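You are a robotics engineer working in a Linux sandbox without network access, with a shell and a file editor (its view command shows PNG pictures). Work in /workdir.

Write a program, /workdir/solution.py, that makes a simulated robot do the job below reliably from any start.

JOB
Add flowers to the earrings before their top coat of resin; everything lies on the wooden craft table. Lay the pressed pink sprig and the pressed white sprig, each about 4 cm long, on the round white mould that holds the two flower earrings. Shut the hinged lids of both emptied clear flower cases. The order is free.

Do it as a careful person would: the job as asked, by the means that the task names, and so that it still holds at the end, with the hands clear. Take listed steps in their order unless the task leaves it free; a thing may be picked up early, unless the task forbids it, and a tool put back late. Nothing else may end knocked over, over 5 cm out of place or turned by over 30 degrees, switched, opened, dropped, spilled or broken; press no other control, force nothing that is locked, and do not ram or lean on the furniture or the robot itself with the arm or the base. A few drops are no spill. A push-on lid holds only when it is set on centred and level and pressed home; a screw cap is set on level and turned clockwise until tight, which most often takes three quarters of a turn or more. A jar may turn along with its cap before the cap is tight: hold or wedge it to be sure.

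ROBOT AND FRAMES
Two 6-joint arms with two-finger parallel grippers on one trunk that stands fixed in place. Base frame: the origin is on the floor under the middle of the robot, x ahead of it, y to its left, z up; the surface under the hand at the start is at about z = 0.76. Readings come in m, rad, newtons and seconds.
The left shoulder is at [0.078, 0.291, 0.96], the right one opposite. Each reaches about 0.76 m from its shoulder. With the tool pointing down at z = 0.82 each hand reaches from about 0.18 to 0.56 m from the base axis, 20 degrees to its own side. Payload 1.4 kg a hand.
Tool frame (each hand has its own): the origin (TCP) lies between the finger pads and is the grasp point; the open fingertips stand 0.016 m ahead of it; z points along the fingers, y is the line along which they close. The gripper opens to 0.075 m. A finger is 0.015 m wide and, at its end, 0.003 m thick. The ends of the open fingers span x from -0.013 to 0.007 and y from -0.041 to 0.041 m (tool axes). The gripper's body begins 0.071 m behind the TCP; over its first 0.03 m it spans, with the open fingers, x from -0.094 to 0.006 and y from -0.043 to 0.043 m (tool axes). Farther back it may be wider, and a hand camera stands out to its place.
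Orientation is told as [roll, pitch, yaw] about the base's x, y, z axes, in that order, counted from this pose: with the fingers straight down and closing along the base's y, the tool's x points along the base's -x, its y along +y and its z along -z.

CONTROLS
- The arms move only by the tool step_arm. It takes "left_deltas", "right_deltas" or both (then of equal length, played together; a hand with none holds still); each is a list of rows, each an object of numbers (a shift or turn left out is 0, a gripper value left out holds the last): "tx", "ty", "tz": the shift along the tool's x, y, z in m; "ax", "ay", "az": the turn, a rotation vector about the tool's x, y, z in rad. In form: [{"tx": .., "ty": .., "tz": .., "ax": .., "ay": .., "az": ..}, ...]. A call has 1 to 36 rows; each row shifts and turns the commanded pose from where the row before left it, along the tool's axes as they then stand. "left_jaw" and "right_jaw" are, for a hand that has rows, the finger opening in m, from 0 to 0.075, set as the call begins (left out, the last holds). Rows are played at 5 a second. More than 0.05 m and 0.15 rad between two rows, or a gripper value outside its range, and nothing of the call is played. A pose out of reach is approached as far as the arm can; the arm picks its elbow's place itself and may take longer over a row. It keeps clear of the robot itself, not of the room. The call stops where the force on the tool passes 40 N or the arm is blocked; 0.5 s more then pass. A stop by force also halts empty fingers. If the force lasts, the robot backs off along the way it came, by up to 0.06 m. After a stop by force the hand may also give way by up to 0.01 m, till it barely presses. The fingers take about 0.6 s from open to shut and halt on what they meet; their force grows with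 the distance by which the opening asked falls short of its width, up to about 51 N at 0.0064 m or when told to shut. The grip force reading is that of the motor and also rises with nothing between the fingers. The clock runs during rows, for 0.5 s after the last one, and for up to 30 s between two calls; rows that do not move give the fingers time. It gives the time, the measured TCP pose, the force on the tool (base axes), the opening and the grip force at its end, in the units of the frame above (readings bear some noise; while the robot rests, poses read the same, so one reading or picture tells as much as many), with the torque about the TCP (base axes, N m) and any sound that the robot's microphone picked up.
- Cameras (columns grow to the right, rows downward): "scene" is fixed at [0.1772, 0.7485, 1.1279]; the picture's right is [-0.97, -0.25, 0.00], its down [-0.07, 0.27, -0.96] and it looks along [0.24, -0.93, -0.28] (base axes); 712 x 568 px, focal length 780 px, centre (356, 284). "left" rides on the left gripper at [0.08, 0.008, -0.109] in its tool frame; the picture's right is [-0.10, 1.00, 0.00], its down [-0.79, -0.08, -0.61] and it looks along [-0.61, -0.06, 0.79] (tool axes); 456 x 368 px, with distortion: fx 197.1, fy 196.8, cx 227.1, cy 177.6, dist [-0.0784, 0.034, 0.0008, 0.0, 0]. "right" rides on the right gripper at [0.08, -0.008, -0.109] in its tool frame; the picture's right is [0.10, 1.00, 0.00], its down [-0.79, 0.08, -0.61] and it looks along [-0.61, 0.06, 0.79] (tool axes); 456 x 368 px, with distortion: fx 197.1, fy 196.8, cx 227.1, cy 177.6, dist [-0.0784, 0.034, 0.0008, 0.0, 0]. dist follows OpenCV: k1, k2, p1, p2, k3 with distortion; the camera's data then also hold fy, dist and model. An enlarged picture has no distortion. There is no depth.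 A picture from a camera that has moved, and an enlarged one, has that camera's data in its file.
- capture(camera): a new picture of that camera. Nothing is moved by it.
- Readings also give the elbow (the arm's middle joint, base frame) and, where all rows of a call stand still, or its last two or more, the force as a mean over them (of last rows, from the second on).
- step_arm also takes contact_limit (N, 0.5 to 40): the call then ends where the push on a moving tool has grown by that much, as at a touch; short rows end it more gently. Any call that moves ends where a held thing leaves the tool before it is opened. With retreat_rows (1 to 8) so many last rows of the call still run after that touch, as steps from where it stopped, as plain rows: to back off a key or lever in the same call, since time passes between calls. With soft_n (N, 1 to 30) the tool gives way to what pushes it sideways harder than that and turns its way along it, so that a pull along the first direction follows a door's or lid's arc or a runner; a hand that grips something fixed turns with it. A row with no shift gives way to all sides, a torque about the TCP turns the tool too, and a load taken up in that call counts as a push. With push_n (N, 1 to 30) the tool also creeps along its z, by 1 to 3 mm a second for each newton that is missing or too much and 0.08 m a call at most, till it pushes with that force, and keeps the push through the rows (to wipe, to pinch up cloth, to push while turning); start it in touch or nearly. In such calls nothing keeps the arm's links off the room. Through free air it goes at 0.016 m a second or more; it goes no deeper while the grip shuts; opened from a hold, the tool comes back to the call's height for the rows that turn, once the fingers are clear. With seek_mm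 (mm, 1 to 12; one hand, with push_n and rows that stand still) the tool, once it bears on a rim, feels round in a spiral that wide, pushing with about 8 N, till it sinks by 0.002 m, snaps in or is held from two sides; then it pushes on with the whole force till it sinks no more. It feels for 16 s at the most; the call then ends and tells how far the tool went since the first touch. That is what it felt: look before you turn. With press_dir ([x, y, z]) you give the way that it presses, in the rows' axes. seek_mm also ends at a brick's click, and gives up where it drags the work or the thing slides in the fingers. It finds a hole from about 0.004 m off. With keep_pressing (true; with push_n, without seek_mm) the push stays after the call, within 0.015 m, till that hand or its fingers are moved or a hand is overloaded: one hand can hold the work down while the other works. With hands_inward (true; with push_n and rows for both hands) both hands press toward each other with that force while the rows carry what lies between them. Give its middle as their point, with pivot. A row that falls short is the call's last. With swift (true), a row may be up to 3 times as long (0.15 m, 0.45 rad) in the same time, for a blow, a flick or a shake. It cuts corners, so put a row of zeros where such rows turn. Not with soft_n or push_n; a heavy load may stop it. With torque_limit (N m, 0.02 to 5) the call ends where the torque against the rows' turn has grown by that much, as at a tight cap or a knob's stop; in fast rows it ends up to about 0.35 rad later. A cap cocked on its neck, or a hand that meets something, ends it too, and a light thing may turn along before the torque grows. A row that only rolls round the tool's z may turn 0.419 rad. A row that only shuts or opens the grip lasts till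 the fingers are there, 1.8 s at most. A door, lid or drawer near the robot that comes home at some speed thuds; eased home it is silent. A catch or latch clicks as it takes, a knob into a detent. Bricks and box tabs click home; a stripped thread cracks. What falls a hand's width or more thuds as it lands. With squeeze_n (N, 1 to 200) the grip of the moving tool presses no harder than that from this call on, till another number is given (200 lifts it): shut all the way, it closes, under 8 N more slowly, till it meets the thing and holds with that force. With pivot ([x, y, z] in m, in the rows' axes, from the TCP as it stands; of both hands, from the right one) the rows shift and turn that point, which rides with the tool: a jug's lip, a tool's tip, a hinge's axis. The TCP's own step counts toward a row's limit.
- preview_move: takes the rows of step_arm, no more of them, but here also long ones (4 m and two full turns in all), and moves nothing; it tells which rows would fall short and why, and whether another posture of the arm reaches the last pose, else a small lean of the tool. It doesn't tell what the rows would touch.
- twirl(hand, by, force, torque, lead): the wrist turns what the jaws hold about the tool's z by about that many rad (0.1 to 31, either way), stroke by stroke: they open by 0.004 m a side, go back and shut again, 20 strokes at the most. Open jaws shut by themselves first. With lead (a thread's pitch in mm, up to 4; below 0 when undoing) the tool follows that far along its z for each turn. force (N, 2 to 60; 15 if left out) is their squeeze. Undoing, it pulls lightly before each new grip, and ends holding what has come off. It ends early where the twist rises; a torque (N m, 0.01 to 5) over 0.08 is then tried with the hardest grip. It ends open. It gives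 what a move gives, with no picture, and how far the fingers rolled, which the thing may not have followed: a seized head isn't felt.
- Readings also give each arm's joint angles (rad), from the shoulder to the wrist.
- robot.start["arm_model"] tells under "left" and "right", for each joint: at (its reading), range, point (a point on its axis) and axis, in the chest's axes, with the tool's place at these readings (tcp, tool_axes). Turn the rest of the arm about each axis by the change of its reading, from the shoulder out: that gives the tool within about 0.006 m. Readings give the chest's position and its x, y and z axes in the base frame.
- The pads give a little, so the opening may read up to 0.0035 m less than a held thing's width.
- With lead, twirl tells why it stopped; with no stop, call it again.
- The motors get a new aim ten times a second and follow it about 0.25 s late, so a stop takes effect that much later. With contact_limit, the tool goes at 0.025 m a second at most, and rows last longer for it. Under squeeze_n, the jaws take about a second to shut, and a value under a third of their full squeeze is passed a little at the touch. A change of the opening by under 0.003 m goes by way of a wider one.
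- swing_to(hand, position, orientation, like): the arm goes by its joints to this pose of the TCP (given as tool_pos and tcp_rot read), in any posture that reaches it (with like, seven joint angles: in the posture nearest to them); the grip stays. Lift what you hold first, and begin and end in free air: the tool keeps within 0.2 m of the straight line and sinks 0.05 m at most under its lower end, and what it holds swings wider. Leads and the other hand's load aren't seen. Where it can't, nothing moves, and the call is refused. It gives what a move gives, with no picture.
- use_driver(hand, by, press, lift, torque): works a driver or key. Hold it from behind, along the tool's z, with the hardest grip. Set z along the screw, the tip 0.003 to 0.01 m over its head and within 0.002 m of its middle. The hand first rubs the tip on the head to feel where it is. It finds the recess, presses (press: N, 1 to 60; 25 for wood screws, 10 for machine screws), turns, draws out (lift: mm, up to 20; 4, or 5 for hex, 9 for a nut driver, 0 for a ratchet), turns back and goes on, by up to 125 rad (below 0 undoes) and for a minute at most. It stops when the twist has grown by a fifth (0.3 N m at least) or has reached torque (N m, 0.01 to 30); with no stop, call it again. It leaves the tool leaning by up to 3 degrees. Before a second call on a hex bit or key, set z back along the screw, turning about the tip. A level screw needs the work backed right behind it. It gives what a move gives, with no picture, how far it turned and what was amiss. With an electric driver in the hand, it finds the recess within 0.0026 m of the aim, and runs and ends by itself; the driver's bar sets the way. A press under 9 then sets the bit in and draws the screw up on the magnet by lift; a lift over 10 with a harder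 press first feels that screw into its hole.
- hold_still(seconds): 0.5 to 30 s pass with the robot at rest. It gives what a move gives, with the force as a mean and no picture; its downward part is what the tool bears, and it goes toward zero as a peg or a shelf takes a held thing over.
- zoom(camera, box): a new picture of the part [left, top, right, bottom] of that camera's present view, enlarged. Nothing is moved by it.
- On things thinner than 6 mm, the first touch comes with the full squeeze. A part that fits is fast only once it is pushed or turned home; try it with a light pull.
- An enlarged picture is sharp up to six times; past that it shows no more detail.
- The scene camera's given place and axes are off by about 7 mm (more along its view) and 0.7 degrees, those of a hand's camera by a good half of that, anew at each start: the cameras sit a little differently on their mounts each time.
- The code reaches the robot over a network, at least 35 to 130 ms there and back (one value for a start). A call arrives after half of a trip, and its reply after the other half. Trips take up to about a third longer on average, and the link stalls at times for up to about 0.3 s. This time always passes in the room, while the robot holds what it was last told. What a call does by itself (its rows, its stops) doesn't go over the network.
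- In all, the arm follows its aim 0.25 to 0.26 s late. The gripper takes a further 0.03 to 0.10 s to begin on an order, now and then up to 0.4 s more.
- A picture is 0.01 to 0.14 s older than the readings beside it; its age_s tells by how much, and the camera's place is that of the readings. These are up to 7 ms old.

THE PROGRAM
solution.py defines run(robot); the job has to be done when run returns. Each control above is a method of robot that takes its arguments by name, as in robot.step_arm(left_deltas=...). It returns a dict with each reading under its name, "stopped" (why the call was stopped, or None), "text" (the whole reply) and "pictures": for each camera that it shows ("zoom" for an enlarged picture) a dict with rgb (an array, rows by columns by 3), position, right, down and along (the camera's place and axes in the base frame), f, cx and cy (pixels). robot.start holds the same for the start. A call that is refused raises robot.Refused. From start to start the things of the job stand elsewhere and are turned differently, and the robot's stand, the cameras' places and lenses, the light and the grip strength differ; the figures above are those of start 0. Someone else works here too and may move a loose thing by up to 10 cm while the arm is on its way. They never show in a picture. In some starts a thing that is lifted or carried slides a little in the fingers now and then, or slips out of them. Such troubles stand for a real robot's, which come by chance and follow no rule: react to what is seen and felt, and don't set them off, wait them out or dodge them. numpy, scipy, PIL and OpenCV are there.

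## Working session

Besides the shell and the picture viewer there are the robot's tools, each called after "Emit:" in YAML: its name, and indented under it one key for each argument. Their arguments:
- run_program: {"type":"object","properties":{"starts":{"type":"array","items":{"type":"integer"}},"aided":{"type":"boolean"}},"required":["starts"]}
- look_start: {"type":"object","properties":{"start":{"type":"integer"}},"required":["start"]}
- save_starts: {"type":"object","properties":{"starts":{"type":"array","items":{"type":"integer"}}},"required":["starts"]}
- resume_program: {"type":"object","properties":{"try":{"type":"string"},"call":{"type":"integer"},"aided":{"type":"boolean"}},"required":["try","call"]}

Start 0 reads:
time_s: 0.0
left_tool_pos: [0.2955, 0.1542, 1.0214]
left_tcp_rot: [-0.007, 0.002, 0.0]
left_force: [0.1, -0.7, 0.2]
left_ft_torque: [0.0, 0.0, 0.0]
left_width: 0.0751
left_grasp_force: 0.0
left_joint angles: [0.476, 0.175, 0.0, 1.471, 1.494, 1.564, 0.476]
left_elbow: [0.1177, 0.2706, 1.2208]
right_tool_pos: [0.3095, -0.1213, 0.9915]
right_tcp_rot: [0.003, 0.005, 0.004]
right_force: [-0.8, 0.1, -1.1]
right_ft_torque: [0.01, -0.01, 0.01]
right_width: 0.0748
right_grasp_force: 0.0
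right_joint angles: [0.545, 0.279, 0.0, 1.461, 1.403, 1.566, 0.541]
right_elbow: [0.1371, -0.252, 1.2135]
chest position: [0.0001, -0.0001, 0.9599]
chest axes: [[1.0, -0.0002, 0.0], [0.0002, 1.0, 0.0], [0.0, 0.0, 1.0]]
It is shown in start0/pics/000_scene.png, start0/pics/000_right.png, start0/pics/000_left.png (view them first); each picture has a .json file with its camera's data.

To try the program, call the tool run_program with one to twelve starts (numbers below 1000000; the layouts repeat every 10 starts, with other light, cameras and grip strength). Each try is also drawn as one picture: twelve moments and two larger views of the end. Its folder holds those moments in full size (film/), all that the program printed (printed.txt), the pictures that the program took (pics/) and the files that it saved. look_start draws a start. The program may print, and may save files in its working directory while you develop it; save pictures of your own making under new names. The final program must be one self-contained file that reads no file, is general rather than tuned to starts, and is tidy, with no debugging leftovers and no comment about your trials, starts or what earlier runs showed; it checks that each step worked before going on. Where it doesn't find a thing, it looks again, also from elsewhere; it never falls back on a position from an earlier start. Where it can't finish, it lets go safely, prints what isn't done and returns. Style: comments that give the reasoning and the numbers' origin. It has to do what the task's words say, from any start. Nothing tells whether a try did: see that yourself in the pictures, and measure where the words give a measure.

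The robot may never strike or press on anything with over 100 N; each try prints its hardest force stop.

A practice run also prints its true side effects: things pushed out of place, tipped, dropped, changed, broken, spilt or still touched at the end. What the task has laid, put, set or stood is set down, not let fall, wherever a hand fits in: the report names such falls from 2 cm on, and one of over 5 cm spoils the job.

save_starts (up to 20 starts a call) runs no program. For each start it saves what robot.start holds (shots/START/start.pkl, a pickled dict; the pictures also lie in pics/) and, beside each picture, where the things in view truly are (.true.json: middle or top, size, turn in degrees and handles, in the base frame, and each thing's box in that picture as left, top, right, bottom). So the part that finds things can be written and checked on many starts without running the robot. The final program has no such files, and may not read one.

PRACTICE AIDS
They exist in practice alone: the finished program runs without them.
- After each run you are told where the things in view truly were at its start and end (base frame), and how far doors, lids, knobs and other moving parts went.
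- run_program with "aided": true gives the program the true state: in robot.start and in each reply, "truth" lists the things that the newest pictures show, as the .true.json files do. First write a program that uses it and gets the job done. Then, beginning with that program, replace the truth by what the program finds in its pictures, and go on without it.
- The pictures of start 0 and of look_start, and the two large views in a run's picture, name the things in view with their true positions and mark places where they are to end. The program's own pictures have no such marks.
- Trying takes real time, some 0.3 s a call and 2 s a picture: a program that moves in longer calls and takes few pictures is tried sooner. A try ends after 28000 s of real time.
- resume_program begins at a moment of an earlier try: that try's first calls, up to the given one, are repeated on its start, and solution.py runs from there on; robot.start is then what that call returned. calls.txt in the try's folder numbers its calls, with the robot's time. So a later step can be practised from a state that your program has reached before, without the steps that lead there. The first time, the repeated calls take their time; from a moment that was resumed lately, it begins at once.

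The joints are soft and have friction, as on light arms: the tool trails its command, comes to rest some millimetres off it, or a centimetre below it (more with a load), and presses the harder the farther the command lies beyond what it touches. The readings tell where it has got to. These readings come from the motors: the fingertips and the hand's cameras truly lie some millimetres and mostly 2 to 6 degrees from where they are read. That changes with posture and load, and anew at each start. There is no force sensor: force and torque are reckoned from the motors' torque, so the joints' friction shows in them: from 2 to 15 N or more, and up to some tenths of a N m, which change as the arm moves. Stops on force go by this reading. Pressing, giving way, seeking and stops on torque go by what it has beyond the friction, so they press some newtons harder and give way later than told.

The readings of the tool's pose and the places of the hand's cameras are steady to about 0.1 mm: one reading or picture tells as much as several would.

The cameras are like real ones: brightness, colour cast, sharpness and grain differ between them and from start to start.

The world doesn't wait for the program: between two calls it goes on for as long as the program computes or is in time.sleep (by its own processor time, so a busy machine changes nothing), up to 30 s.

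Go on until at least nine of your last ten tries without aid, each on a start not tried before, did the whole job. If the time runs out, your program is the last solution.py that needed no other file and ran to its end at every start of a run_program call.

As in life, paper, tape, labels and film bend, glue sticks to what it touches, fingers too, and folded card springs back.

```bash
cd /workdir; ls -laR . | head -50; cat start0/pics/*.json; nproc; python3 -c "import numpy, scipy, cv2; print(numpy.__version__, scipy.__version__, cv2.__version__)"
```

```text
.:
total 16
drwxr-xr-x  4 agent agent 4096 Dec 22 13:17 .
drwxr-xr-x 22 root  root  4096 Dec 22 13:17 ..
drwxr-xr-x  2 agent agent 4096 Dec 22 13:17 pics
drwxr-xr-x  3 agent agent 4096 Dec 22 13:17 start0

./pics:
total 8
drwxr-xr-x 2 agent agent 4096 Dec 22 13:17 .
drwxr-xr-x 4 agent agent 4096 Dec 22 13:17 ..

./start0:
total 12
drwxr-xr-x 3 agent agent 4096 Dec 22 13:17 .
drwxr-xr-x 4 agent agent 4096 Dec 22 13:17 ..
drwxr-xr-x 2 agent agent 4096 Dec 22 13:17 pics

./start0/pics:
total 1052
drwxr-xr-x 2 agent agent   4096 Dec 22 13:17 .
drwxr-xr-x 3 agent agent   4096 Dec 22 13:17 ..
-rw-r--r-- 1 agent agent    273 Jan  1  1970 000_left.json
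-rw-r--r-- 1 agent agent 255519 Jan  1  1970 000_left.png
-rw-r--r-- 1 agent agent    273 Jan  1  1970 000_right.json
-rw-r--r-- 1 agent agent 219901 Jan  1  1970 000_right.png
-rw-r--r-- 1 agent agent    198 Jan  1  1970 000_scene.json
-rw-r--r-- 1 agent agent 576426 Jan  1  1970 000_scene.png
{"position": [0.2152, 0.1636, 1.1312], "right": [0.0962, 0.9953, -0.0055], "down": [0.7884, -0.0728, 0.611], "along": [0.6077, -0.0632, -0.7917], "f": 197.1, "cx": 227.1, "cy": 177.6, "fy": 196.8, "dist": [-0.0784, 0.034, 0.0008, 0.0, 0], "model": "radial", "age_s": 0.095}{"position": [0.2313, -0.1294, 1.1013], "right": [-0.1022, 0.9947, 0.0043], "down": [0.7894, 0.0784, 0.6088], "along": [0.6053, 0.0656, -0.7934], "f": 197.1, "cx": 227.1, "cy": 177.6, "fy": 196.8, "dist": [-0.0784, 0.034, 0.0008, 0.0, 0], "model": "radial", "age_s": 0.116}{"position": [0.1772, 0.7485, 1.1279], "right": [-0.9672, -0.2542, 0.0], "down": [-0.0701, 0.2669, -0.9612], "along": [0.2443, -0.9296, -0.276], "f": 780.3, "cx": 356.0, "cy": 284.0, "age_s": 0.122}2
2.3.5 1.16.1 4.12.0
```

View /workdir/start0/pics/000_scene.png

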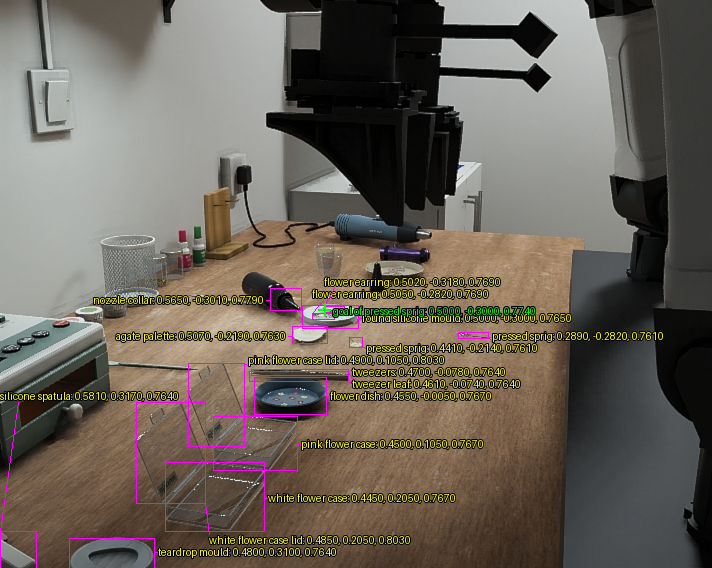

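View /workdir/start0/pics/000_right.png

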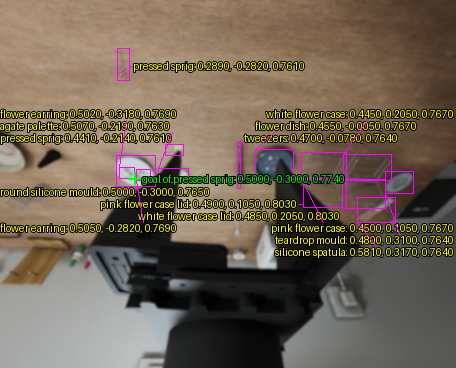

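View /workdir/start0/pics/000_left.png

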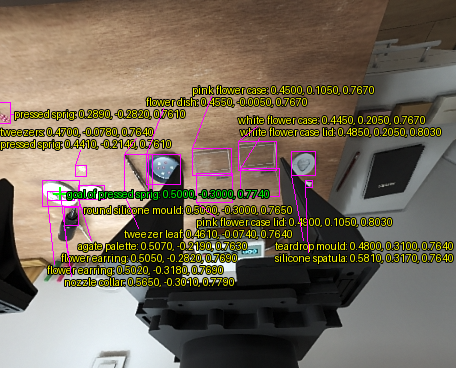

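Emit:
save_starts:
  starts: [0,1,2,3,4,5,6,7,8,9,10,11,12,13,14,15,16,17,18,19]

```text
shots/0: start.pkl, pics/000_scene.true.json, pics/000_right.true.json, pics/000_left.true.json
shots/1: start.pkl, pics/000_scene.true.json, pics/000_right.true.json, pics/000_left.true.json
shots/2: start.pkl, pics/000_scene.true.json, pics/000_right.true.json, pics/000_left.true.json
shots/3: start.pkl, pics/000_scene.true.json, pics/000_right.true.json, pics/000_left.true.json
shots/4: start.pkl, pics/000_scene.true.json, pics/000_right.true.json, pics/000_left.true.json
shots/5: start.pkl, pics/000_scene.true.json, pics/000_right.true.json, pics/000_left.true.json
shots/6: start.pkl, pics/000_scene.true.json, pics/000_right.true.json, pics/000_left.true.json
shots/7: start.pkl, pics/000_scene.true.json, pics/000_right.true.json, pics/000_left.true.json
shots/8: start.pkl, pics/000_scene.true.json, pics/000_right.true.json, pics/000_left.true.json
shots/9: start.pkl, pics/000_scene.true.json, pics/000_right.true.json, pics/000_left.true.json
shots/10: start.pkl, pics/000_scene.true.json, pics/000_right.true.json, pics/000_left.true.json
shots/11: start.pkl, pics/000_scene.true.json, pics/000_right.true.json, pics/000_left.true.json
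shots/12: start.pkl, pics/000_scene.true.json, pics/000_right.true.json, pics/000_left.true.json
shots/13: start.pkl, pics/000_scene.true.json, pics/000_right.true.json, pics/000_left.true.json
shots/14: start.pkl, pics/000_scene.true.json, pics/000_right.true.json, pics/000_left.true.json
shots/15: start.pkl, pics/000_scene.true.json, pics/000_right.true.json, pics/000_left.true.json
shots/16: start.pkl, pics/000_scene.true.json, pics/000_right.true.json, pics/000_left.true.json
shots/17: start.pkl, pics/000_scene.true.json, pics/000_right.true.json, pics/000_left.true.json
shots/18: start.pkl, pics/000_scene.true.json, pics/000_right.true.json, pics/000_left.true.json
shots/19: start.pkl, pics/000_scene.true.json, pics/000_right.true.json, pics/000_left.true.json
```

```bash
cd /workdir; ls shots/0 shots/0/pics; cat shots/0/pics/000_scene.true.json; echo; python3 -c "
import pickle
d=pickle.load(open('shots/0/start.pkl','rb'))
for k,v in d.items():
    if k=='pictures':
        for c,p in v.items():
            print(c,{a:(b if a!='rgb' else b.shape) for a,b in p.items()})
    else: print(k,repr(v))
"
```

```text
shots/0:
pics
start.pkl

shots/0/pics:
000_left.json
000_left.png
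000_left.true.json
000_right.json
000_right.png
000_right.true.json
000_scene.json
000_scene.png
000_scene.true.json
{"time_s": 0.0, "things": [{"name": "pressed sprig", "centre": [0.289, -0.282, 0.761], "size": [0.043, 0.017, 0.002], "yaw": -4.0, "tilt": 0, "foot_top_z": [0.76, 0.762], "box": [458, 332, 488, 338]}, {"name": "round silicone mould", "centre": [0.5, -0.3, 0.765], "size": [0.08, 0.081, 0.011], "yaw": -90.0, "tilt": 0, "foot_top_z": [0.76, 0.771], "box": [302, 305, 358, 328]}, {"name": "pressed sprig", "centre": [0.441, -0.214, 0.761], "size": [0.043, 0.017, 0.002], "yaw": 122.0, "tilt": 0, "foot_top_z": [0.76, 0.762], "box": [349, 337, 362, 347]}, {"name": "pink flower case lid", "centre": [0.49, 0.105, 0.803], "handles": [[0.502, 0.105, 0.834]], "moves": "turns", "axis": [0.0, 1.0, 0.0], "pivot": [0.48, 0.105, 0.775], "now": 110.0, "shut_open": [0.0, 125.0], "box": [188, 363, 244, 446]}, {"name": "white flower case lid", "centre": [0.485, 0.205, 0.803], "handles": [[0.497, 0.205, 0.834]], "moves": "turns", "axis": [0.0, 1.0, 0.0], "pivot": [0.475, 0.205, 0.775], "now": 110.0, "shut_open": [0.0, 125.0], "box": [136, 402, 205, 503]}, {"name": "tweezers", "centre": [0.47, -0.078, 0.764], "size": [0.12, 0.005, 0.009], "yaw": 7.0, "tilt": 0, "foot_top_z": [0.76, 0.769], "box": [251, 369, 348, 375]}, {"name": "tweezer leaf", "centre": [0.461, -0.074, 0.764], "moves": "turns", "axis": [0.01, 0.0, -1.0], "pivot": [0.425, -0.08, 0.764], "now": -0.0, "shut_open": [0.0, 5.0], "box": [249, 371, 348, 381]}, {"name": "flower dish", "centre": [0.455, -0.005, 0.767], "size": [0.08, 0.08, 0.014], "yaw": -90.0, "tilt": 0, "foot_top_z": [0.76, 0.774], "box": [254, 377, 326, 414]}, {"name": "white flower case", "centre": [0.445, 0.205, 0.767], "size": [0.078, 0.058, 0.014], "yaw":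 -90.0, "tilt": 0, "foot_top_z": [0.76, 0.774], "box": [165, 462, 264, 531]}, {"name": "pink flower case", "centre": [0.45, 0.105, 0.767], "size": [0.078, 0.058, 0.014], "yaw": -90.0, "tilt": 0, "foot_top_z": [0.76, 0.774], "box": [213, 416, 297, 470]}, {"name": "agate palette", "centre": [0.507, -0.219, 0.763], "size": [0.065, 0.045, 0.007], "yaw": -90.0, "tilt": 0, "foot_top_z": [0.76, 0.767], "box": [292, 326, 327, 343]}, {"name": "flower earring", "centre": [0.505, -0.282, 0.769], "size": [0.03, 0.031, 0.002], "yaw": -90.0, "tilt": 0, "foot_top_z": [0.768, 0.77], "box": [312, 313, 334, 319]}, {"name": "teardrop mould", "centre": [0.48, 0.31, 0.764], "size": [0.052, 0.062, 0.009], "yaw": -90.0, "tilt": 0, "foot_top_z": [0.76, 0.769], "box": [69, 538, 154, 568]}, {"name": "flower earring", "centre": [0.502, -0.318, 0.769], "size": [0.03, 0.03, 0.002], "yaw": -90.0, "tilt": 0, "foot_top_z": [0.768, 0.77], "box": [324, 306, 344, 312]}, {"name": "nozzle collar", "centre": [0.565, -0.301, 0.779], "size": [0.029, 0.029, 0.068], "yaw": 48.0, "tilt": 91, "foot_top_z": [0.761, 0.797], "box": [270, 288, 301, 310]}, {"name": "silicone spatula", "centre": [0.581, 0.317, 0.764], "size": [0.1, 0.039, 0.009], "yaw": -20.0, "tilt": 0, "foot_top_z": [0.76, 0.769], "box": [0, 531, 36, 568]}]}
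stopped None
text 'time_s: 0.0\nleft_tool_pos: [0.2955, 0.1542, 1.0214]\nleft_tcp_rot: [-0.007, 0.002, 0.0]\nleft_force: [0.1, -0.7, 0.2]\nleft_ft_torque: [0.0, 0.0, 0.0]\nleft_width: 0.0751\nleft_grasp_force: 0.0\nleft_joint angles: [0.476, 0.175, 0.0, 1.471, 1.494, 1.564, 0.476]\nleft_elbow: [0.1177, 0.2706, 1.2208]\nright_tool_pos: [0.3095, -0.1213, 0.9915]\nright_tcp_rot: [0.003, 0.005, 0.004]\nright_force: [-0.8, 0.1, -1.1]\nright_ft_torque: [0.01, -0.01, 0.01]\nright_width: 0.0748\nright_grasp_force: 0.0\nright_joint angles: [0.545, 0.279, 0.0, 1.461, 1.403, 1.566, 0.541]\nright_elbow: [0.1371, -0.252, 1.2135]\nchest position: [0.0001, -0.0001, 0.9599]\nchest axes: [[1.0, -0.0002, 0.0], [0.0002, 1.0, 0.0], [0.0, 0.0, 1.0]]'
time_s 0.0
left_tool_pos [0.2955, 0.1542, 1.0214]
left_tcp_rot [-0.007, 0.002, 0.0]
left_force [0.1, -0.7, 0.2]
left_ft_torque [0.0, 0.0, 0.0]
left_width 0.0751
left_grasp_force 0.0
left_joint angles [0.476, 0.175, 0.0, 1.471, 1.494, 1.564, 0.476]
left_elbow [0.1177, 0.2706, 1.2208]
right_tool_pos [0.3095, -0.1213, 0.9915]
right_tcp_rot [0.003, 0.005, 0.004]
right_force [-0.8, 0.1, -1.1]
right_ft_torque [0.01, -0.01, 0.01]
right_width 0.0748
right_grasp_force 0.0
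right_joint angles [0.545, 0.279, 0.0, 1.461, 1.403, 1.566, 0.541]
right_elbow [0.1371, -0.252, 1.2135]
chest position [0.0001, -0.0001, 0.9599]
chest axes [[1.0, -0.0002, 0.0], [0.0002, 1.0, 0.0], [0.0, 0.0, 1.0]]
scene {'position': array([0.1772, 0.7485, 1.1279]), 'right': array([-0.9672, -0.2542,  0.    ]), 'down': array([-0.0701,  0.2669, -0.9612]), 'along': array([ 0.2443, -0.9296, -0.276 ]), 'f': 780.3, 'cx': 356.0, 'cy': 284.0, 'age_s': 0.122, 'rgb': (568, 712, 3)}
right {'position': array([ 0.2313, -0.1294,  1.1013]), 'right': array([-0.1022,  0.9947,  0.0043]), 'down': array([0.7894, 0.0784, 0.6088]), 'along': array([ 0.6053,  0.0656, -0.7934]), 'f': 197.1, 'cx': 227.1, 'cy': 177.6, 'fy': 196.8, 'dist': array([-0.0784,  0.034 ,  0.0008,  0.    ,  0.    ]), 'model': 'radial', 'age_s': 0.116, 'rgb': (368, 456, 3)}
left {'position': array([0.2152, 0.1636, 1.1312]), 'right': array([ 0.0962,  0.9953, -0.0055]), 'down': array([ 0.7884, -0.0728,  0.611 ]), 'along': array([ 0.6077, -0.0632, -0.7917]), 'f': 197.1, 'cx': 227.1, 'cy': 177.6, 'fy': 196.8, 'dist': array([-0.0784,  0.034 ,  0.0008,  0.    ,  0.    ]), 'model': 'radial', 'age_s': 0.095, 'rgb': (368, 456, 3)}
arm_model {'left': {'at': [0.47682, 0.17523, 0.0, 1.47044, 1.49435, 1.56382, 0.477], 'range': [[-2.58309, 3.01942], [-1.53589, 2.05949], [0.0, 0.0], [0.03491, 3.05433], [-1.53589, 1.53589], [0.03491, 3.10669], [-2.05949, 2.05949]], 'point': [[0.06, 0.3, -0.0409], [0.0778, 0.2908, 0.0], [0.0778, 0.2908, 0.0], [0.1186, 0.2697, 0.26], [0.3397, 0.1555, 0.3015], [0.3749, 0.1373, 0.2275], [0.3397, 0.1552, 0.1922]], 'axis': [[0.0, 0.0, -1.0], [0.4589, 0.8885, 0.0], [0.0, 0.0, 0.0], [0.4589, 0.8885, 0.0], [0.4589, 0.8885, 0.0], [0.8885, -0.4589, 0.0015], [0.0019, 0.0069, 1.0]], 'slides': [False, False, False, False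, False, False, False], 'tcp': [0.2955, 0.1543, 0.0613], 'tool_axes': [[-1.0, -0.0002, 0.0019], [-0.0002, 1.0, -0.0069], [-0.0019, -0.0069, -1.0]]}, 'right': {'at': [0.54507, 0.27908, 0.0, 1.46119, 1.40394, 1.56608, 0.54158], 'range': [[-2.58309, 3.01942], [-1.53589, 2.05949], [0.0, 0.0], [0.03491, 3.05433], [-1.53589, 1.53589], [0.03491, 3.10669], [-2.05949, 2.05949]], 'point': [[0.06, -0.3, -0.0409], [0.0771, -0.2896, 0.0], [0.0771, -0.2896, 0.0], [0.1393, -0.2519, 0.2538], [0.3544, -0.1215, 0.2716], [0.3881, -0.1011, 0.1975], [0.3541, -0.1215, 0.1623]], 'axis': [[0.0, 0.0, 1.0], [-0.5185, 0.8551, 0.0], [0.0, 0.0, 0.0], [-0.5185, 0.8551, 0.0], [-0.5185, 0.8551, 0.0], [-0.8551, -0.5185, 0.0026], [-0.0047, 0.0027, -1.0]], 'slides': [False, False, False, False, False, False, False], 'tcp': [0.3095, -0.1213, 0.0315], 'tool_axes': [[-1.0, -0.0034, 0.0047], [-0.0034, 1.0, 0.0027], [-0.0047, 0.0027, -1.0]]}}
```

View /workdir/shots/0/pics/000_scene.png

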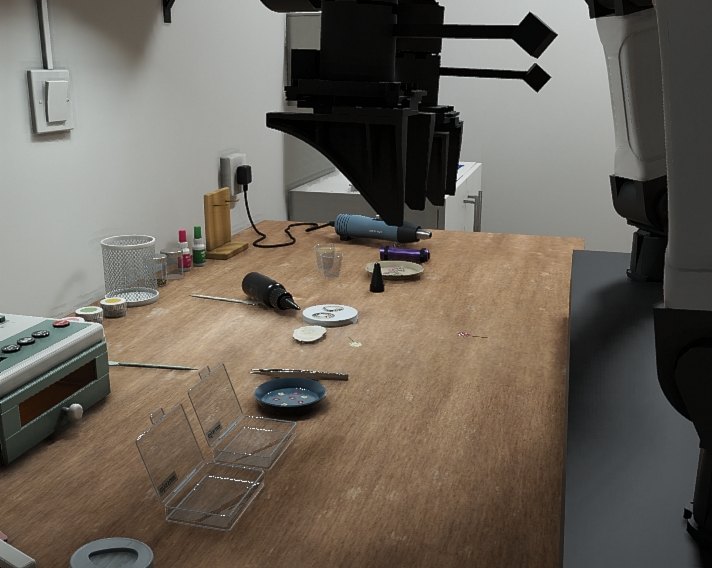

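```bash
cd /workdir; cat > summ.py <<'E'
import json,pickle,glob
for s in range(20):
    T={}
    for c in ['scene','left','right']:
        for t in json.load(open(f'shots/{s}/pics/000_{c}.true.json'))['things']:
            T[(t['name'],tuple(t['centre']))]=t
    d=pickle.load(open(f'shots/{s}/start.pkl','rb'))
    p=d['pictures']['scene']
    print('==',s,d['left_tool_pos'],d['right_tool_pos'],'scene',p['position'],p['along'],p['f'],p['rgb'].shape, 'chest',d['chest position'], d['pictures']['left']['f'],d['pictures']['left']['rgb'].shape)
    if s<10 or s==10:
      for k,t in sorted(T.items()):
        print('   ',t['name'],t['centre'],t.get('size'),t.get('yaw'),t.get('axis'),t.get('pivot'),t.get('now'),t.get('handles'))
E
python3 summ.py
python3 -c "
from PIL import Image
for j in range(2):
  im=Image.new('RGB',(712*3,568*2))
  for i in range(6):
    s=j*6+i
    im.paste(Image.open(f'shots/{s}/pics/000_scene.png'),(712*(i%3),568*(i//3)))
  im.save(f'pics/sc{j}.png')
"
```

```text
== 0 [0.2955, 0.1542, 1.0214] [0.3095, -0.1213, 0.9915] scene [0.1772 0.7485 1.1279] [ 0.2443 -0.9296 -0.276 ] 780.3 (568, 712, 3) chest [0.0001, -0.0001, 0.9599] 197.1 (368, 456, 3)
    agate palette [0.507, -0.219, 0.763] [0.065, 0.045, 0.007] -90.0 None None None None
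    flower dish [0.455, -0.005, 0.767] [0.08, 0.08, 0.014] -90.0 None None None None
    flower earring [0.502, -0.318, 0.769] [0.03, 0.03, 0.002] -90.0 None None None None
    flower earring [0.505, -0.282, 0.769] [0.03, 0.031, 0.002] -90.0 None None None None
    nozzle collar [0.565, -0.301, 0.779] [0.029, 0.029, 0.068] 48.0 None None None None
    pink flower case [0.45, 0.105, 0.767] [0.078, 0.058, 0.014] -90.0 None None None None
    pink flower case lid [0.49, 0.105, 0.803] None None [0.0, 1.0, 0.0] [0.48, 0.105, 0.775] 110.0 [[0.502, 0.105, 0.834]]
    pressed sprig [0.289, -0.282, 0.761] [0.043, 0.017, 0.002] -4.0 None None None None
    pressed sprig [0.441, -0.214, 0.761] [0.043, 0.017, 0.002] 122.0 None None None None
    round silicone mould [0.5, -0.3, 0.765] [0.08, 0.081, 0.011] -90.0 None None None None
    silicone spatula [0.581, 0.317, 0.764] [0.1, 0.039, 0.009] -20.0 None None None None
    teardrop mould [0.48, 0.31, 0.764] [0.052, 0.062, 0.009] -90.0 None None None None
    tweezer leaf [0.461, -0.074, 0.764] None None [0.01, 0.0, -1.0] [0.425, -0.08, 0.764] -0.0 None
    tweezers [0.47, -0.078, 0.764] [0.12, 0.005, 0.009] 7.0 None None None None
    white flower case [0.445, 0.205, 0.767] [0.078, 0.058, 0.014] -90.0 None None None None
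    white flower case lid [0.485, 0.205, 0.803] None None [0.0, 1.0, 0.0] [0.475, 0.205, 0.775] 110.0 [[0.497, 0.205, 0.834]]
== 1 [0.3087, 0.2419, 1.008] [0.3228, -0.0867, 0.9452] scene [0.4857 0.7501 1.2462] [-0.2226 -0.8543 -0.4697] 780.3 (568, 712, 3) chest [-0.0001, 0.0001, 0.9601] 197.1 (368, 456, 3)
    agate palette [0.507, -0.169, 0.763] [0.065, 0.045, 0.007] -90.0 None None None None
    flower dish [0.455, 0.045, 0.767] [0.08, 0.08, 0.014] -90.0 None None None None
    flower earring [0.502, -0.268, 0.769] [0.03, 0.03, 0.002] -90.0 None None None None
    flower earring [0.505, -0.232, 0.769] [0.03, 0.031, 0.002] -90.0 None None None None
    nozzle collar [0.565, -0.251, 0.779] [0.029, 0.029, 0.068] 48.0 None None None None
    pink flower case [0.45, 0.155, 0.767] [0.078, 0.058, 0.014] -90.0 None None None None
    pink flower case lid [0.49, 0.155, 0.803] None None [0.0, 1.0, 0.0] [0.48, 0.155, 0.775] 110.0 [[0.502, 0.155, 0.834]]
    pressed sprig [0.222, -0.086, 0.761] [0.043, 0.017, 0.002] -98.0 None None None None
    pressed sprig [0.383, -0.168, 0.761] [0.043, 0.017, 0.002] 21.0 None None None None
    round silicone mould [0.5, -0.25, 0.765] [0.08, 0.081, 0.011] -90.0 None None None None
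    silicone spatula [0.581, 0.367, 0.764] [0.1, 0.039, 0.009] -20.0 None None None None
    teardrop mould [0.48, 0.36, 0.764] [0.052, 0.062, 0.009] -90.0 None None None None
    tweezer leaf [0.461, -0.024, 0.764] None None [0.01, 0.0, -1.0] [0.425, -0.03, 0.764] -0.0 None
    tweezers [0.47, -0.028, 0.764] [0.12, 0.005, 0.009] 7.0 None None None None
    white flower case [0.445, 0.255, 0.767] [0.078, 0.058, 0.014] -90.0 None None None None
    white flower case lid [0.485, 0.255, 0.803] None None [0.0, 1.0, 0.0] [0.475, 0.255, 0.775] 110.0 [[0.497, 0.255, 0.834]]
== 2 [0.3477, 0.1845, 0.9447] [0.3599, -0.1606, 0.9452] scene [ 0.6582 -0.791   1.1335] [-0.4194  0.8363 -0.353 ] 716.1 (568, 712, 3) chest [-0.0001, -0.0001, 0.9598] 197.1 (368, 456, 3)
    agate palette [0.507, -0.219, 0.763] [0.065, 0.045, 0.007] -90.0 None None None None
    flower dish [0.455, -0.005, 0.767] [0.08, 0.08, 0.014] -90.0 None None None None
    flower earring [0.502, -0.318, 0.769] [0.03, 0.03, 0.002] -90.0 None None None None
    flower earring [0.505, -0.282, 0.769] [0.03, 0.031, 0.002] -90.0 None None None None
    nozzle collar [0.565, -0.301, 0.779] [0.029, 0.029, 0.068] 48.0 None None None None
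    pink flower case [0.45, 0.105, 0.767] [0.078, 0.058, 0.014] -90.0 None None None None
    pink flower case lid [0.49, 0.105, 0.803] None None [0.0, 1.0, 0.0] [0.48, 0.105, 0.775] 110.0 [[0.502, 0.105, 0.834]]
    pressed sprig [0.317, -0.283, 0.761] [0.043, 0.017, 0.002] -140.0 None None None None
    pressed sprig [0.361, -0.273, 0.761] [0.043, 0.017, 0.002] 5.0 None None None None
    round silicone mould [0.5, -0.3, 0.765] [0.08, 0.081, 0.011] -90.0 None None None None
    silicone spatula [0.581, 0.317, 0.764] [0.1, 0.039, 0.009] -20.0 None None None None
    teardrop mould [0.48, 0.31, 0.764] [0.052, 0.062, 0.009] -90.0 None None None None
    tweezer leaf [0.461, -0.074, 0.764] None None [0.01, 0.0, -1.0] [0.425, -0.08, 0.764] -0.0 None
    tweezers [0.47, -0.078, 0.764] [0.12, 0.005, 0.009] 7.0 None None None None
    white flower case [0.445, 0.205, 0.767] [0.078, 0.058, 0.014] -90.0 None None None None
    white flower case lid [0.485, 0.205, 0.803] None None [0.0, 1.0, 0.0] [0.475, 0.205, 0.775] 110.0 [[0.497, 0.205, 0.834]]
== 3 [0.3203, 0.089, 0.9454] [0.3068, -0.1274, 0.9927] scene [ 0.1931 -0.9368  1.1125] [ 0.1459  0.9517 -0.2702] 731.4 (568, 712, 3) chest [-0.0001, -0.0, 0.9601] 197.1 (368, 456, 3)
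    agate palette [0.507, -0.269, 0.763] [0.065, 0.045, 0.007] -90.0 None None None None
    flower dish [0.455, -0.055, 0.767] [0.08, 0.08, 0.014] -90.0 None None None None
    flower earring [0.502, -0.368, 0.769] [0.03, 0.03, 0.002] -90.0 None None None None
    flower earring [0.505, -0.332, 0.769] [0.03, 0.031, 0.002] -90.0 None None None None
    pink flower case [0.45, 0.055, 0.767] [0.078, 0.058, 0.014] -90.0 None None None None
    pink flower case lid [0.49, 0.055, 0.803] None None [0.0, 1.0, 0.0] [0.48, 0.055, 0.775] 110.0 [[0.502, 0.055, 0.834]]
    pressed sprig [0.271, -0.189, 0.761] [0.043, 0.017, 0.002] 137.0 None None None None
    pressed sprig [0.384, -0.294, 0.761] [0.043, 0.017, 0.002] 103.0 None None None None
    round silicone mould [0.5, -0.35, 0.765] [0.08, 0.081, 0.011] -90.0 None None None None
    silicone spatula [0.581, 0.267, 0.764] [0.1, 0.039, 0.009] -20.0 None None None None
    teardrop mould [0.48, 0.26, 0.764] [0.052, 0.062, 0.009] -90.0 None None None None
    thirty second key [0.698, 0.082, 0.847] None None [0.0, 0.0, -1.0] None -0.0 [[0.698, 0.082, 0.849]]
    tweezer leaf [0.461, -0.124, 0.764] None None [0.01, 0.0, -1.0] [0.425, -0.13, 0.764] -0.0 None
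    tweezers [0.47, -0.128, 0.764] [0.12, 0.005, 0.009] 7.0 None None None None
    white flower case [0.445, 0.155, 0.767] [0.078, 0.058, 0.014] -90.0 None None None None
    white flower case lid [0.485, 0.155, 0.803] None None [0.0, 1.0, 0.0] [0.475, 0.155, 0.775] 110.0 [[0.497, 0.155, 0.834]]
== 4 [0.2862, 0.1736, 1.0168] [0.3397, -0.5078, 0.9456] scene [0.5835 0.614  1.2702] [-0.3599 -0.7786 -0.514 ] 725.4 (568, 712, 3) chest [-0.0003, 0.0, 0.9599] 197.1 (368, 456, 3)
    curing torch [0.47, -0.685, 0.773] [0.092, 0.03, 0.026] 0.0 None None None None
    finished ring [0.465, -0.592, 0.765] [0.03, 0.03, 0.003] -10.0 None None None None
    finished ring [0.465, -0.557, 0.765] [0.03, 0.031, 0.003] -70.0 None None None None
    flower earring [0.502, -0.318, 0.769] [0.03, 0.03, 0.002] -90.0 None None None None
    mixing cup [0.57, -0.535, 0.78] [0.04, 0.038, 0.04] -90.0 None None None None
    mixing cup [0.6, -0.59, 0.78] [0.04, 0.038, 0.04] -90.0 None None None None
    pink flower case [0.45, 0.105, 0.767] [0.078, 0.058, 0.014] -90.0 None None None None
    pink flower case lid [0.49, 0.105, 0.803] None None [0.0, 1.0, 0.0] [0.48, 0.105, 0.775] 110.0 [[0.502, 0.105, 0.834]]
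    pointed cap [0.47, -0.465, 0.784] [0.026, 0.026, 0.048] -90.0 None None None None
    pressed sprig [0.224, -0.187, 0.761] [0.043, 0.017, 0.002] -177.0 None None None None
    pressed sprig [0.43, -0.211, 0.761] [0.043, 0.017, 0.002] -176.0 None None None None
    round silicone mould [0.5, -0.3, 0.765] [0.08, 0.081, 0.011] -90.0 None None None None
    torch button [0.422, -0.685, 0.773] None None [1.0, 0.0, 0.0] None -0.0 [[0.42, -0.685, 0.773]]
    trinket dish [0.465, -0.575, 0.767] [0.104, 0.104, 0.015] -90.0 None None None None
    white flower case [0.445, 0.205, 0.767] [0.078, 0.058, 0.014] -90.0 None None None None
    white flower case lid [0.485, 0.205, 0.803] None None [0.0, 1.0, 0.0] [0.475, 0.205, 0.775] 110.0 [[0.497, 0.205, 0.834]]
== 5 [0.2892, 0.1651, 0.9829] [0.3155, -0.1055, 0.9453] scene [0.1636 0.751  1.0915] [ 0.3236 -0.9175 -0.2312] 780.3 (568, 712, 3) chest [0.0, -0.0, 0.96] 197.1 (368, 456, 3)
    agate palette [0.557, -0.169, 0.763] [0.065, 0.045, 0.007] -90.0 None None None None
    flower dish [0.505, 0.045, 0.767] [0.08, 0.08, 0.014] -90.0 None None None None
    flower earring [0.552, -0.268, 0.769] [0.03, 0.03, 0.002] -90.0 None None None None
    flower earring [0.555, -0.232, 0.769] [0.03, 0.031, 0.002] -90.0 None None None None
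    nozzle collar [0.615, -0.251, 0.779] [0.029, 0.029, 0.068] 48.0 None None None None
    pink flower case [0.5, 0.155, 0.767] [0.078, 0.058, 0.014] -90.0 None None None None
    pink flower case lid [0.54, 0.155, 0.803] None None [0.0, 1.0, 0.0] [0.53, 0.155, 0.775] 110.0 [[0.552, 0.155, 0.834]]
    pointed cap [0.52, -0.415, 0.784] [0.026, 0.026, 0.048] -90.0 None None None None
    pressed sprig [0.415, -0.008, 0.761] [0.043, 0.017, 0.002] -43.0 None None None None
    pressed sprig [0.468, -0.242, 0.761] [0.043, 0.017, 0.002] -81.0 None None None None
    round silicone mould [0.55, -0.25, 0.765] [0.08, 0.081, 0.011] -90.0 None None None None
    teardrop mould [0.53, 0.36, 0.764] [0.052, 0.062, 0.009] -90.0 None None None None
    tweezer leaf [0.511, -0.024, 0.764] None None [0.01, 0.0, -1.0] [0.475, -0.03, 0.764] -0.0 None
    tweezers [0.52, -0.028, 0.764] [0.12, 0.005, 0.009] 7.0 None None None None
    white flower case [0.495, 0.255, 0.767] [0.078, 0.058, 0.014] -90.0 None None None None
    white flower case lid [0.535, 0.255, 0.803] None None [0.0, 1.0, 0.0] [0.525, 0.255, 0.775] 110.0 [[0.547, 0.255, 0.834]]
== 6 [0.3129, 0.1155, 0.9456] [0.3215, -0.0927, 0.9449] scene [0.0052 0.6994 1.1625] [ 0.4125 -0.8638 -0.2894] 702.8 (568, 712, 3) chest [-0.0, 0.0, 0.9601] 197.1 (368, 456, 3)
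    agate palette [0.557, -0.219, 0.763] [0.065, 0.045, 0.007] -90.0 None None None None
    flower dish [0.505, -0.005, 0.767] [0.08, 0.08, 0.014] -90.0 None None None None
    flower earring [0.552, -0.318, 0.769] [0.03, 0.03, 0.002] -90.0 None None None None
    flower earring [0.555, -0.282, 0.769] [0.03, 0.031, 0.002] -90.0 None None None None
    nozzle collar [0.615, -0.301, 0.779] [0.029, 0.029, 0.068] 48.0 None None None None
    pink flower case [0.5, 0.105, 0.767] [0.078, 0.058, 0.014] -90.0 None None None None
    pink flower case lid [0.54, 0.105, 0.803] None None [0.0, 1.0, 0.0] [0.53, 0.105, 0.775] 110.0 [[0.552, 0.105, 0.834]]
    pressed sprig [0.297, -0.184, 0.761] [0.043, 0.017, 0.002] 72.0 None None None None
    pressed sprig [0.378, -0.285, 0.761] [0.043, 0.017, 0.002] -101.0 None None None None
    round silicone mould [0.55, -0.3, 0.765] [0.08, 0.081, 0.011] -90.0 None None None None
    silicone spatula [0.631, 0.317, 0.764] [0.1, 0.039, 0.009] -20.0 None None None None
    teardrop mould [0.53, 0.31, 0.764] [0.052, 0.062, 0.009] -90.0 None None None None
    tweezer leaf [0.511, -0.074, 0.764] None None [0.01, 0.0, -1.0] [0.475, -0.08, 0.764] -0.0 None
    tweezers [0.52, -0.078, 0.764] [0.12, 0.005, 0.009] 7.0 None None None None
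    white flower case [0.495, 0.205, 0.767] [0.078, 0.058, 0.014] -90.0 None None None None
    white flower case lid [0.535, 0.205, 0.803] None None [0.0, 1.0, 0.0] [0.525, 0.205, 0.775] 110.0 [[0.547, 0.205, 0.834]]
== 7 [0.3128, 0.1199, 0.9452] [0.2617, -0.46, 0.9726] scene [0.7723 0.55   1.1624] [-0.5857 -0.7182 -0.3756] 691.4 (568, 712, 3) chest [-0.0, -0.0, 0.9601] 197.1 (368, 456, 3)
    finished ring [0.465, -0.592, 0.765] [0.03, 0.03, 0.003] -10.0 None None None None
    finished ring [0.465, -0.557, 0.765] [0.03, 0.031, 0.003] -70.0 None None None None
    flower dish [0.455, -0.005, 0.767] [0.08, 0.08, 0.014] -90.0 None None None None
    flower earring [0.502, -0.318, 0.769] [0.03, 0.03, 0.002] -90.0 None None None None
    pink flower case [0.45, 0.105, 0.767] [0.078, 0.058, 0.014] -90.0 None None None None
    pink flower case lid [0.49, 0.105, 0.803] None None [0.0, 1.0, 0.0] [0.48, 0.105, 0.775] 110.0 [[0.502, 0.105, 0.834]]
    pointed cap [0.47, -0.465, 0.784] [0.026, 0.026, 0.048] -90.0 None None None None
    pressed sprig [0.288, -0.402, 0.761] [0.043, 0.017, 0.002] -85.0 None None None None
    pressed sprig [0.426, -0.19, 0.761] [0.043, 0.017, 0.002] -159.0 None None None None
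    round silicone mould [0.5, -0.3, 0.765] [0.08, 0.081, 0.011] -90.0 None None None None
    teardrop mould [0.48, 0.31, 0.764] [0.052, 0.062, 0.009] -90.0 None None None None
    trinket dish [0.465, -0.575, 0.767] [0.104, 0.104, 0.015] -90.0 None None None None
    tweezer leaf [0.461, -0.074, 0.764] None None [0.01, 0.0, -1.0] [0.425, -0.08, 0.764] -0.0 None
    tweezers [0.47, -0.078, 0.764] [0.12, 0.005, 0.009] 7.0 None None None None
    white flower case [0.445, 0.205, 0.767] [0.078, 0.058, 0.014] -90.0 None None None None
    white flower case lid [0.485, 0.205, 0.803] None None [0.0, 1.0, 0.0] [0.475, 0.205, 0.775] 110.0 [[0.497, 0.205, 0.834]]
== 8 [0.347, 0.1898, 0.9452] [0.3643, -0.155, 0.9498] scene [-0.1119 -0.7635  1.1546] [ 0.5511  0.7839 -0.2859] 780.3 (568, 712, 3) chest [-0.0001, -0.0, 0.96] 197.1 (368, 456, 3)
    agate palette [0.507, -0.219, 0.763] [0.065, 0.045, 0.007] -90.0 None None None None
    flower dish [0.455, -0.005, 0.767] [0.08, 0.08, 0.014] -90.0 None None None None
    flower earring [0.502, -0.318, 0.769] [0.03, 0.03, 0.002] -90.0 None None None None
    flower earring [0.505, -0.282, 0.769] [0.03, 0.031, 0.002] -90.0 None None None None
    nozzle collar [0.565, -0.301, 0.779] [0.029, 0.029, 0.068] 48.0 None None None None
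    pink flower case [0.45, 0.105, 0.767] [0.078, 0.058, 0.014] -90.0 None None None None
    pink flower case lid [0.49, 0.105, 0.803] None None [0.0, 1.0, 0.0] [0.48, 0.105, 0.775] 110.0 [[0.502, 0.105, 0.834]]
    pressed sprig [0.305, -0.152, 0.761] [0.043, 0.017, 0.002] 121.0 None None None None
    pressed sprig [0.374, -0.135, 0.761] [0.043, 0.017, 0.002] 152.0 None None None None
    round silicone mould [0.5, -0.3, 0.765] [0.08, 0.081, 0.011] -90.0 None None None None
    silicone spatula [0.581, 0.317, 0.764] [0.1, 0.039, 0.009] -20.0 None None None None
    teardrop mould [0.48, 0.31, 0.764] [0.052, 0.062, 0.009] -90.0 None None None None
    tweezer leaf [0.461, -0.074, 0.764] None None [0.01, 0.0, -1.0] [0.425, -0.08, 0.764] -0.0 None
    tweezers [0.47, -0.078, 0.764] [0.12, 0.005, 0.009] 7.0 None None None None
    white flower case [0.445, 0.205, 0.767] [0.078, 0.058, 0.014] -90.0 None None None None
    white flower case lid [0.485, 0.205, 0.803] None None [0.0, 1.0, 0.0] [0.475, 0.205, 0.775] 110.0 [[0.497, 0.205, 0.834]]
== 9 [0.338, 0.2017, 0.9446] [0.3231, -0.0795, 0.9452] scene [ 0.358  -0.8694  1.0693] [ 4.000e-04  9.721e-01 -2.348e-01] 780.3 (568, 712, 3) chest [0.0001, -0.0001, 0.9602] 197.1 (368, 456, 3)
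    agate palette [0.557, -0.169, 0.763] [0.065, 0.045, 0.007] -90.0 None None None None
    flower dish [0.505, 0.045, 0.767] [0.08, 0.08, 0.014] -90.0 None None None None
    flower earring [0.552, -0.268, 0.769] [0.03, 0.03, 0.002] -90.0 None None None None
    flower earring [0.555, -0.232, 0.769] [0.03, 0.031, 0.002] -90.0 None None None None
    nozzle collar [0.615, -0.251, 0.779] [0.029, 0.029, 0.068] 48.0 None None None None
    pink flower case [0.5, 0.155, 0.767] [0.078, 0.058, 0.014] -90.0 None None None None
    pink flower case lid [0.54, 0.155, 0.803] None None [0.0, 1.0, 0.0] [0.53, 0.155, 0.775] 110.0 [[0.552, 0.155, 0.834]]
    pressed sprig [0.254, -0.178, 0.761] [0.043, 0.017, 0.002] -1.0 None None None None
    pressed sprig [0.401, -0.273, 0.761] [0.043, 0.017, 0.002] 150.0 None None None None
    round silicone mould [0.55, -0.25, 0.765] [0.08, 0.081, 0.011] -90.0 None None None None
    silicone spatula [0.631, 0.367, 0.764] [0.1, 0.039, 0.009] -20.0 None None None None
    teardrop mould [0.53, 0.36, 0.764] [0.052, 0.062, 0.009] -90.0 None None None None
    tweezer leaf [0.511, -0.024, 0.764] None None [0.01, 0.0, -1.0] [0.475, -0.03, 0.764] -0.0 None
    tweezers [0.52, -0.028, 0.764] [0.12, 0.005, 0.009] 7.0 None None None None
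    white flower case [0.495, 0.255, 0.767] [0.078, 0.058, 0.014] -90.0 None None None None
    white flower case lid [0.535, 0.255, 0.803] None None [0.0, 1.0, 0.0] [0.525, 0.255, 0.775] 110.0 [[0.547, 0.255, 0.834]]
== 10 [0.2918, 0.1638, 1.015] [0.3082, -0.1255, 0.9951] scene [ 0.3842 -0.8673  1.1516] [-0.0188  0.9409 -0.3383] 780.3 (568, 712, 3) chest [-0.0, -0.0002, 0.9601] 197.1 (368, 456, 3)
    agate palette [0.507, -0.219, 0.763] [0.065, 0.045, 0.007] -90.0 None None None None
    flower dish [0.455, -0.005, 0.767] [0.08, 0.08, 0.014] -90.0 None None None None
    flower earring [0.502, -0.318, 0.769] [0.03, 0.03, 0.002] -90.0 None None None None
    flower earring [0.505, -0.282, 0.769] [0.03, 0.031, 0.002] -90.0 None None None None
    nozzle collar [0.565, -0.301, 0.779] [0.029, 0.029, 0.068] 48.0 None None None None
    pink flower case [0.45, 0.105, 0.767] [0.078, 0.058, 0.014] -90.0 None None None None
    pink flower case lid [0.49, 0.105, 0.803] None None [0.0, 1.0, 0.0] [0.48, 0.105, 0.775] 110.0 [[0.502, 0.105, 0.834]]
    pressed sprig [0.289, -0.282, 0.761] [0.043, 0.017, 0.002] -4.0 None None None None
    pressed sprig [0.441, -0.214, 0.761] [0.043, 0.017, 0.002] 122.0 None None None None
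    round silicone mould [0.5, -0.3, 0.765] [0.08, 0.081, 0.011] -90.0 None None None None
    silicone spatula [0.581, 0.317, 0.764] [0.1, 0.039, 0.009] -20.0 None None None None
    teardrop mould [0.48, 0.31, 0.764] [0.052, 0.062, 0.009] -90.0 None None None None
    tweezer leaf [0.461, -0.074, 0.764] None None [0.01, 0.0, -1.0] [0.425, -0.08, 0.764] -0.0 None
    tweezers [0.47, -0.078, 0.764] [0.12, 0.005, 0.009] 7.0 None None None None
    white flower case [0.445, 0.205, 0.767] [0.078, 0.058, 0.014] -90.0 None None None None
    white flower case lid [0.485, 0.205, 0.803] None None [0.0, 1.0, 0.0] [0.475, 0.205, 0.775] 110.0 [[0.497, 0.205, 0.834]]
== 11 [0.3774, 0.2234, 0.9442] [0.2707, -0.0394, 0.9449] scene [ 0.4058 -0.798   1.2618] [-0.1814  0.8573 -0.4819] 727.0 (568, 712, 3) chest [-0.0001, -0.0001, 0.9599] 197.1 (368, 456, 3)
== 12 [0.2523, 0.1064, 1.0118] [0.3499, -0.1817, 0.9452] scene [0.6802 0.6748 1.0938] [-0.4657 -0.8437 -0.2671] 780.3 (568, 712, 3) chest [0.0, 0.0001, 0.9599] 197.1 (368, 456, 3)
== 13 [0.2532, 0.0976, 1.003] [0.2943, -0.155, 1.0225] scene [0.4806 0.7239 1.0655] [-0.2372 -0.9499 -0.2037] 780.3 (568, 712, 3) chest [-0.0002, -0.0001, 0.96] 197.1 (368, 456, 3)
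== 14 [0.3573, 0.1745, 0.9473] [0.3626, -0.1546, 0.9449] scene [ 0.5627 -1.181   1.3006] [-0.2721  0.8873 -0.3724] 780.3 (568, 712, 3) chest [0.0, 0.0, 0.9599] 197.1 (368, 456, 3)
== 15 [0.2933, 0.1583, 0.9796] [0.3209, -0.0875, 0.9454] scene [0.0849 0.7294 1.0659] [ 0.425  -0.8862 -0.1845] 780.3 (568, 712, 3) chest [0.0, 0.0, 0.96] 197.1 (368, 456, 3)
== 16 [0.3007, 0.1474, 0.976] [0.3014, -0.142, 0.9974] scene [ 0.3715 -0.8568  1.2419] [-0.0327  0.9009 -0.4328] 742.3 (568, 712, 3) chest [0.0, -0.0001, 0.9598] 197.1 (368, 456, 3)
== 17 [0.3174, 0.1039, 0.9454] [0.2633, -0.4603, 1.019] scene [0.2793 0.7149 1.1319] [ 0.0866 -0.9482 -0.3057] 780.3 (568, 712, 3) chest [-0.0002, -0.0003, 0.9598] 197.1 (368, 456, 3)
== 18 [0.3022, 0.1433, 0.9717] [0.3647, -0.1539, 0.9499] scene [ 0.5422 -0.7959  1.2577] [-0.2886  0.8226 -0.4899] 661.8 (568, 712, 3) chest [0.0001, -0.0, 0.9599] 197.1 (368, 456, 3)
== 19 [0.2863, 0.171, 0.9958] [0.3146, -0.1086, 0.9867] scene [0.5592 0.7949 1.0754] [-0.2623 -0.9376 -0.2281] 780.3 (568, 712, 3) chest [0.0, 0.0001, 0.9598] 197.1 (368, 456, 3)
```

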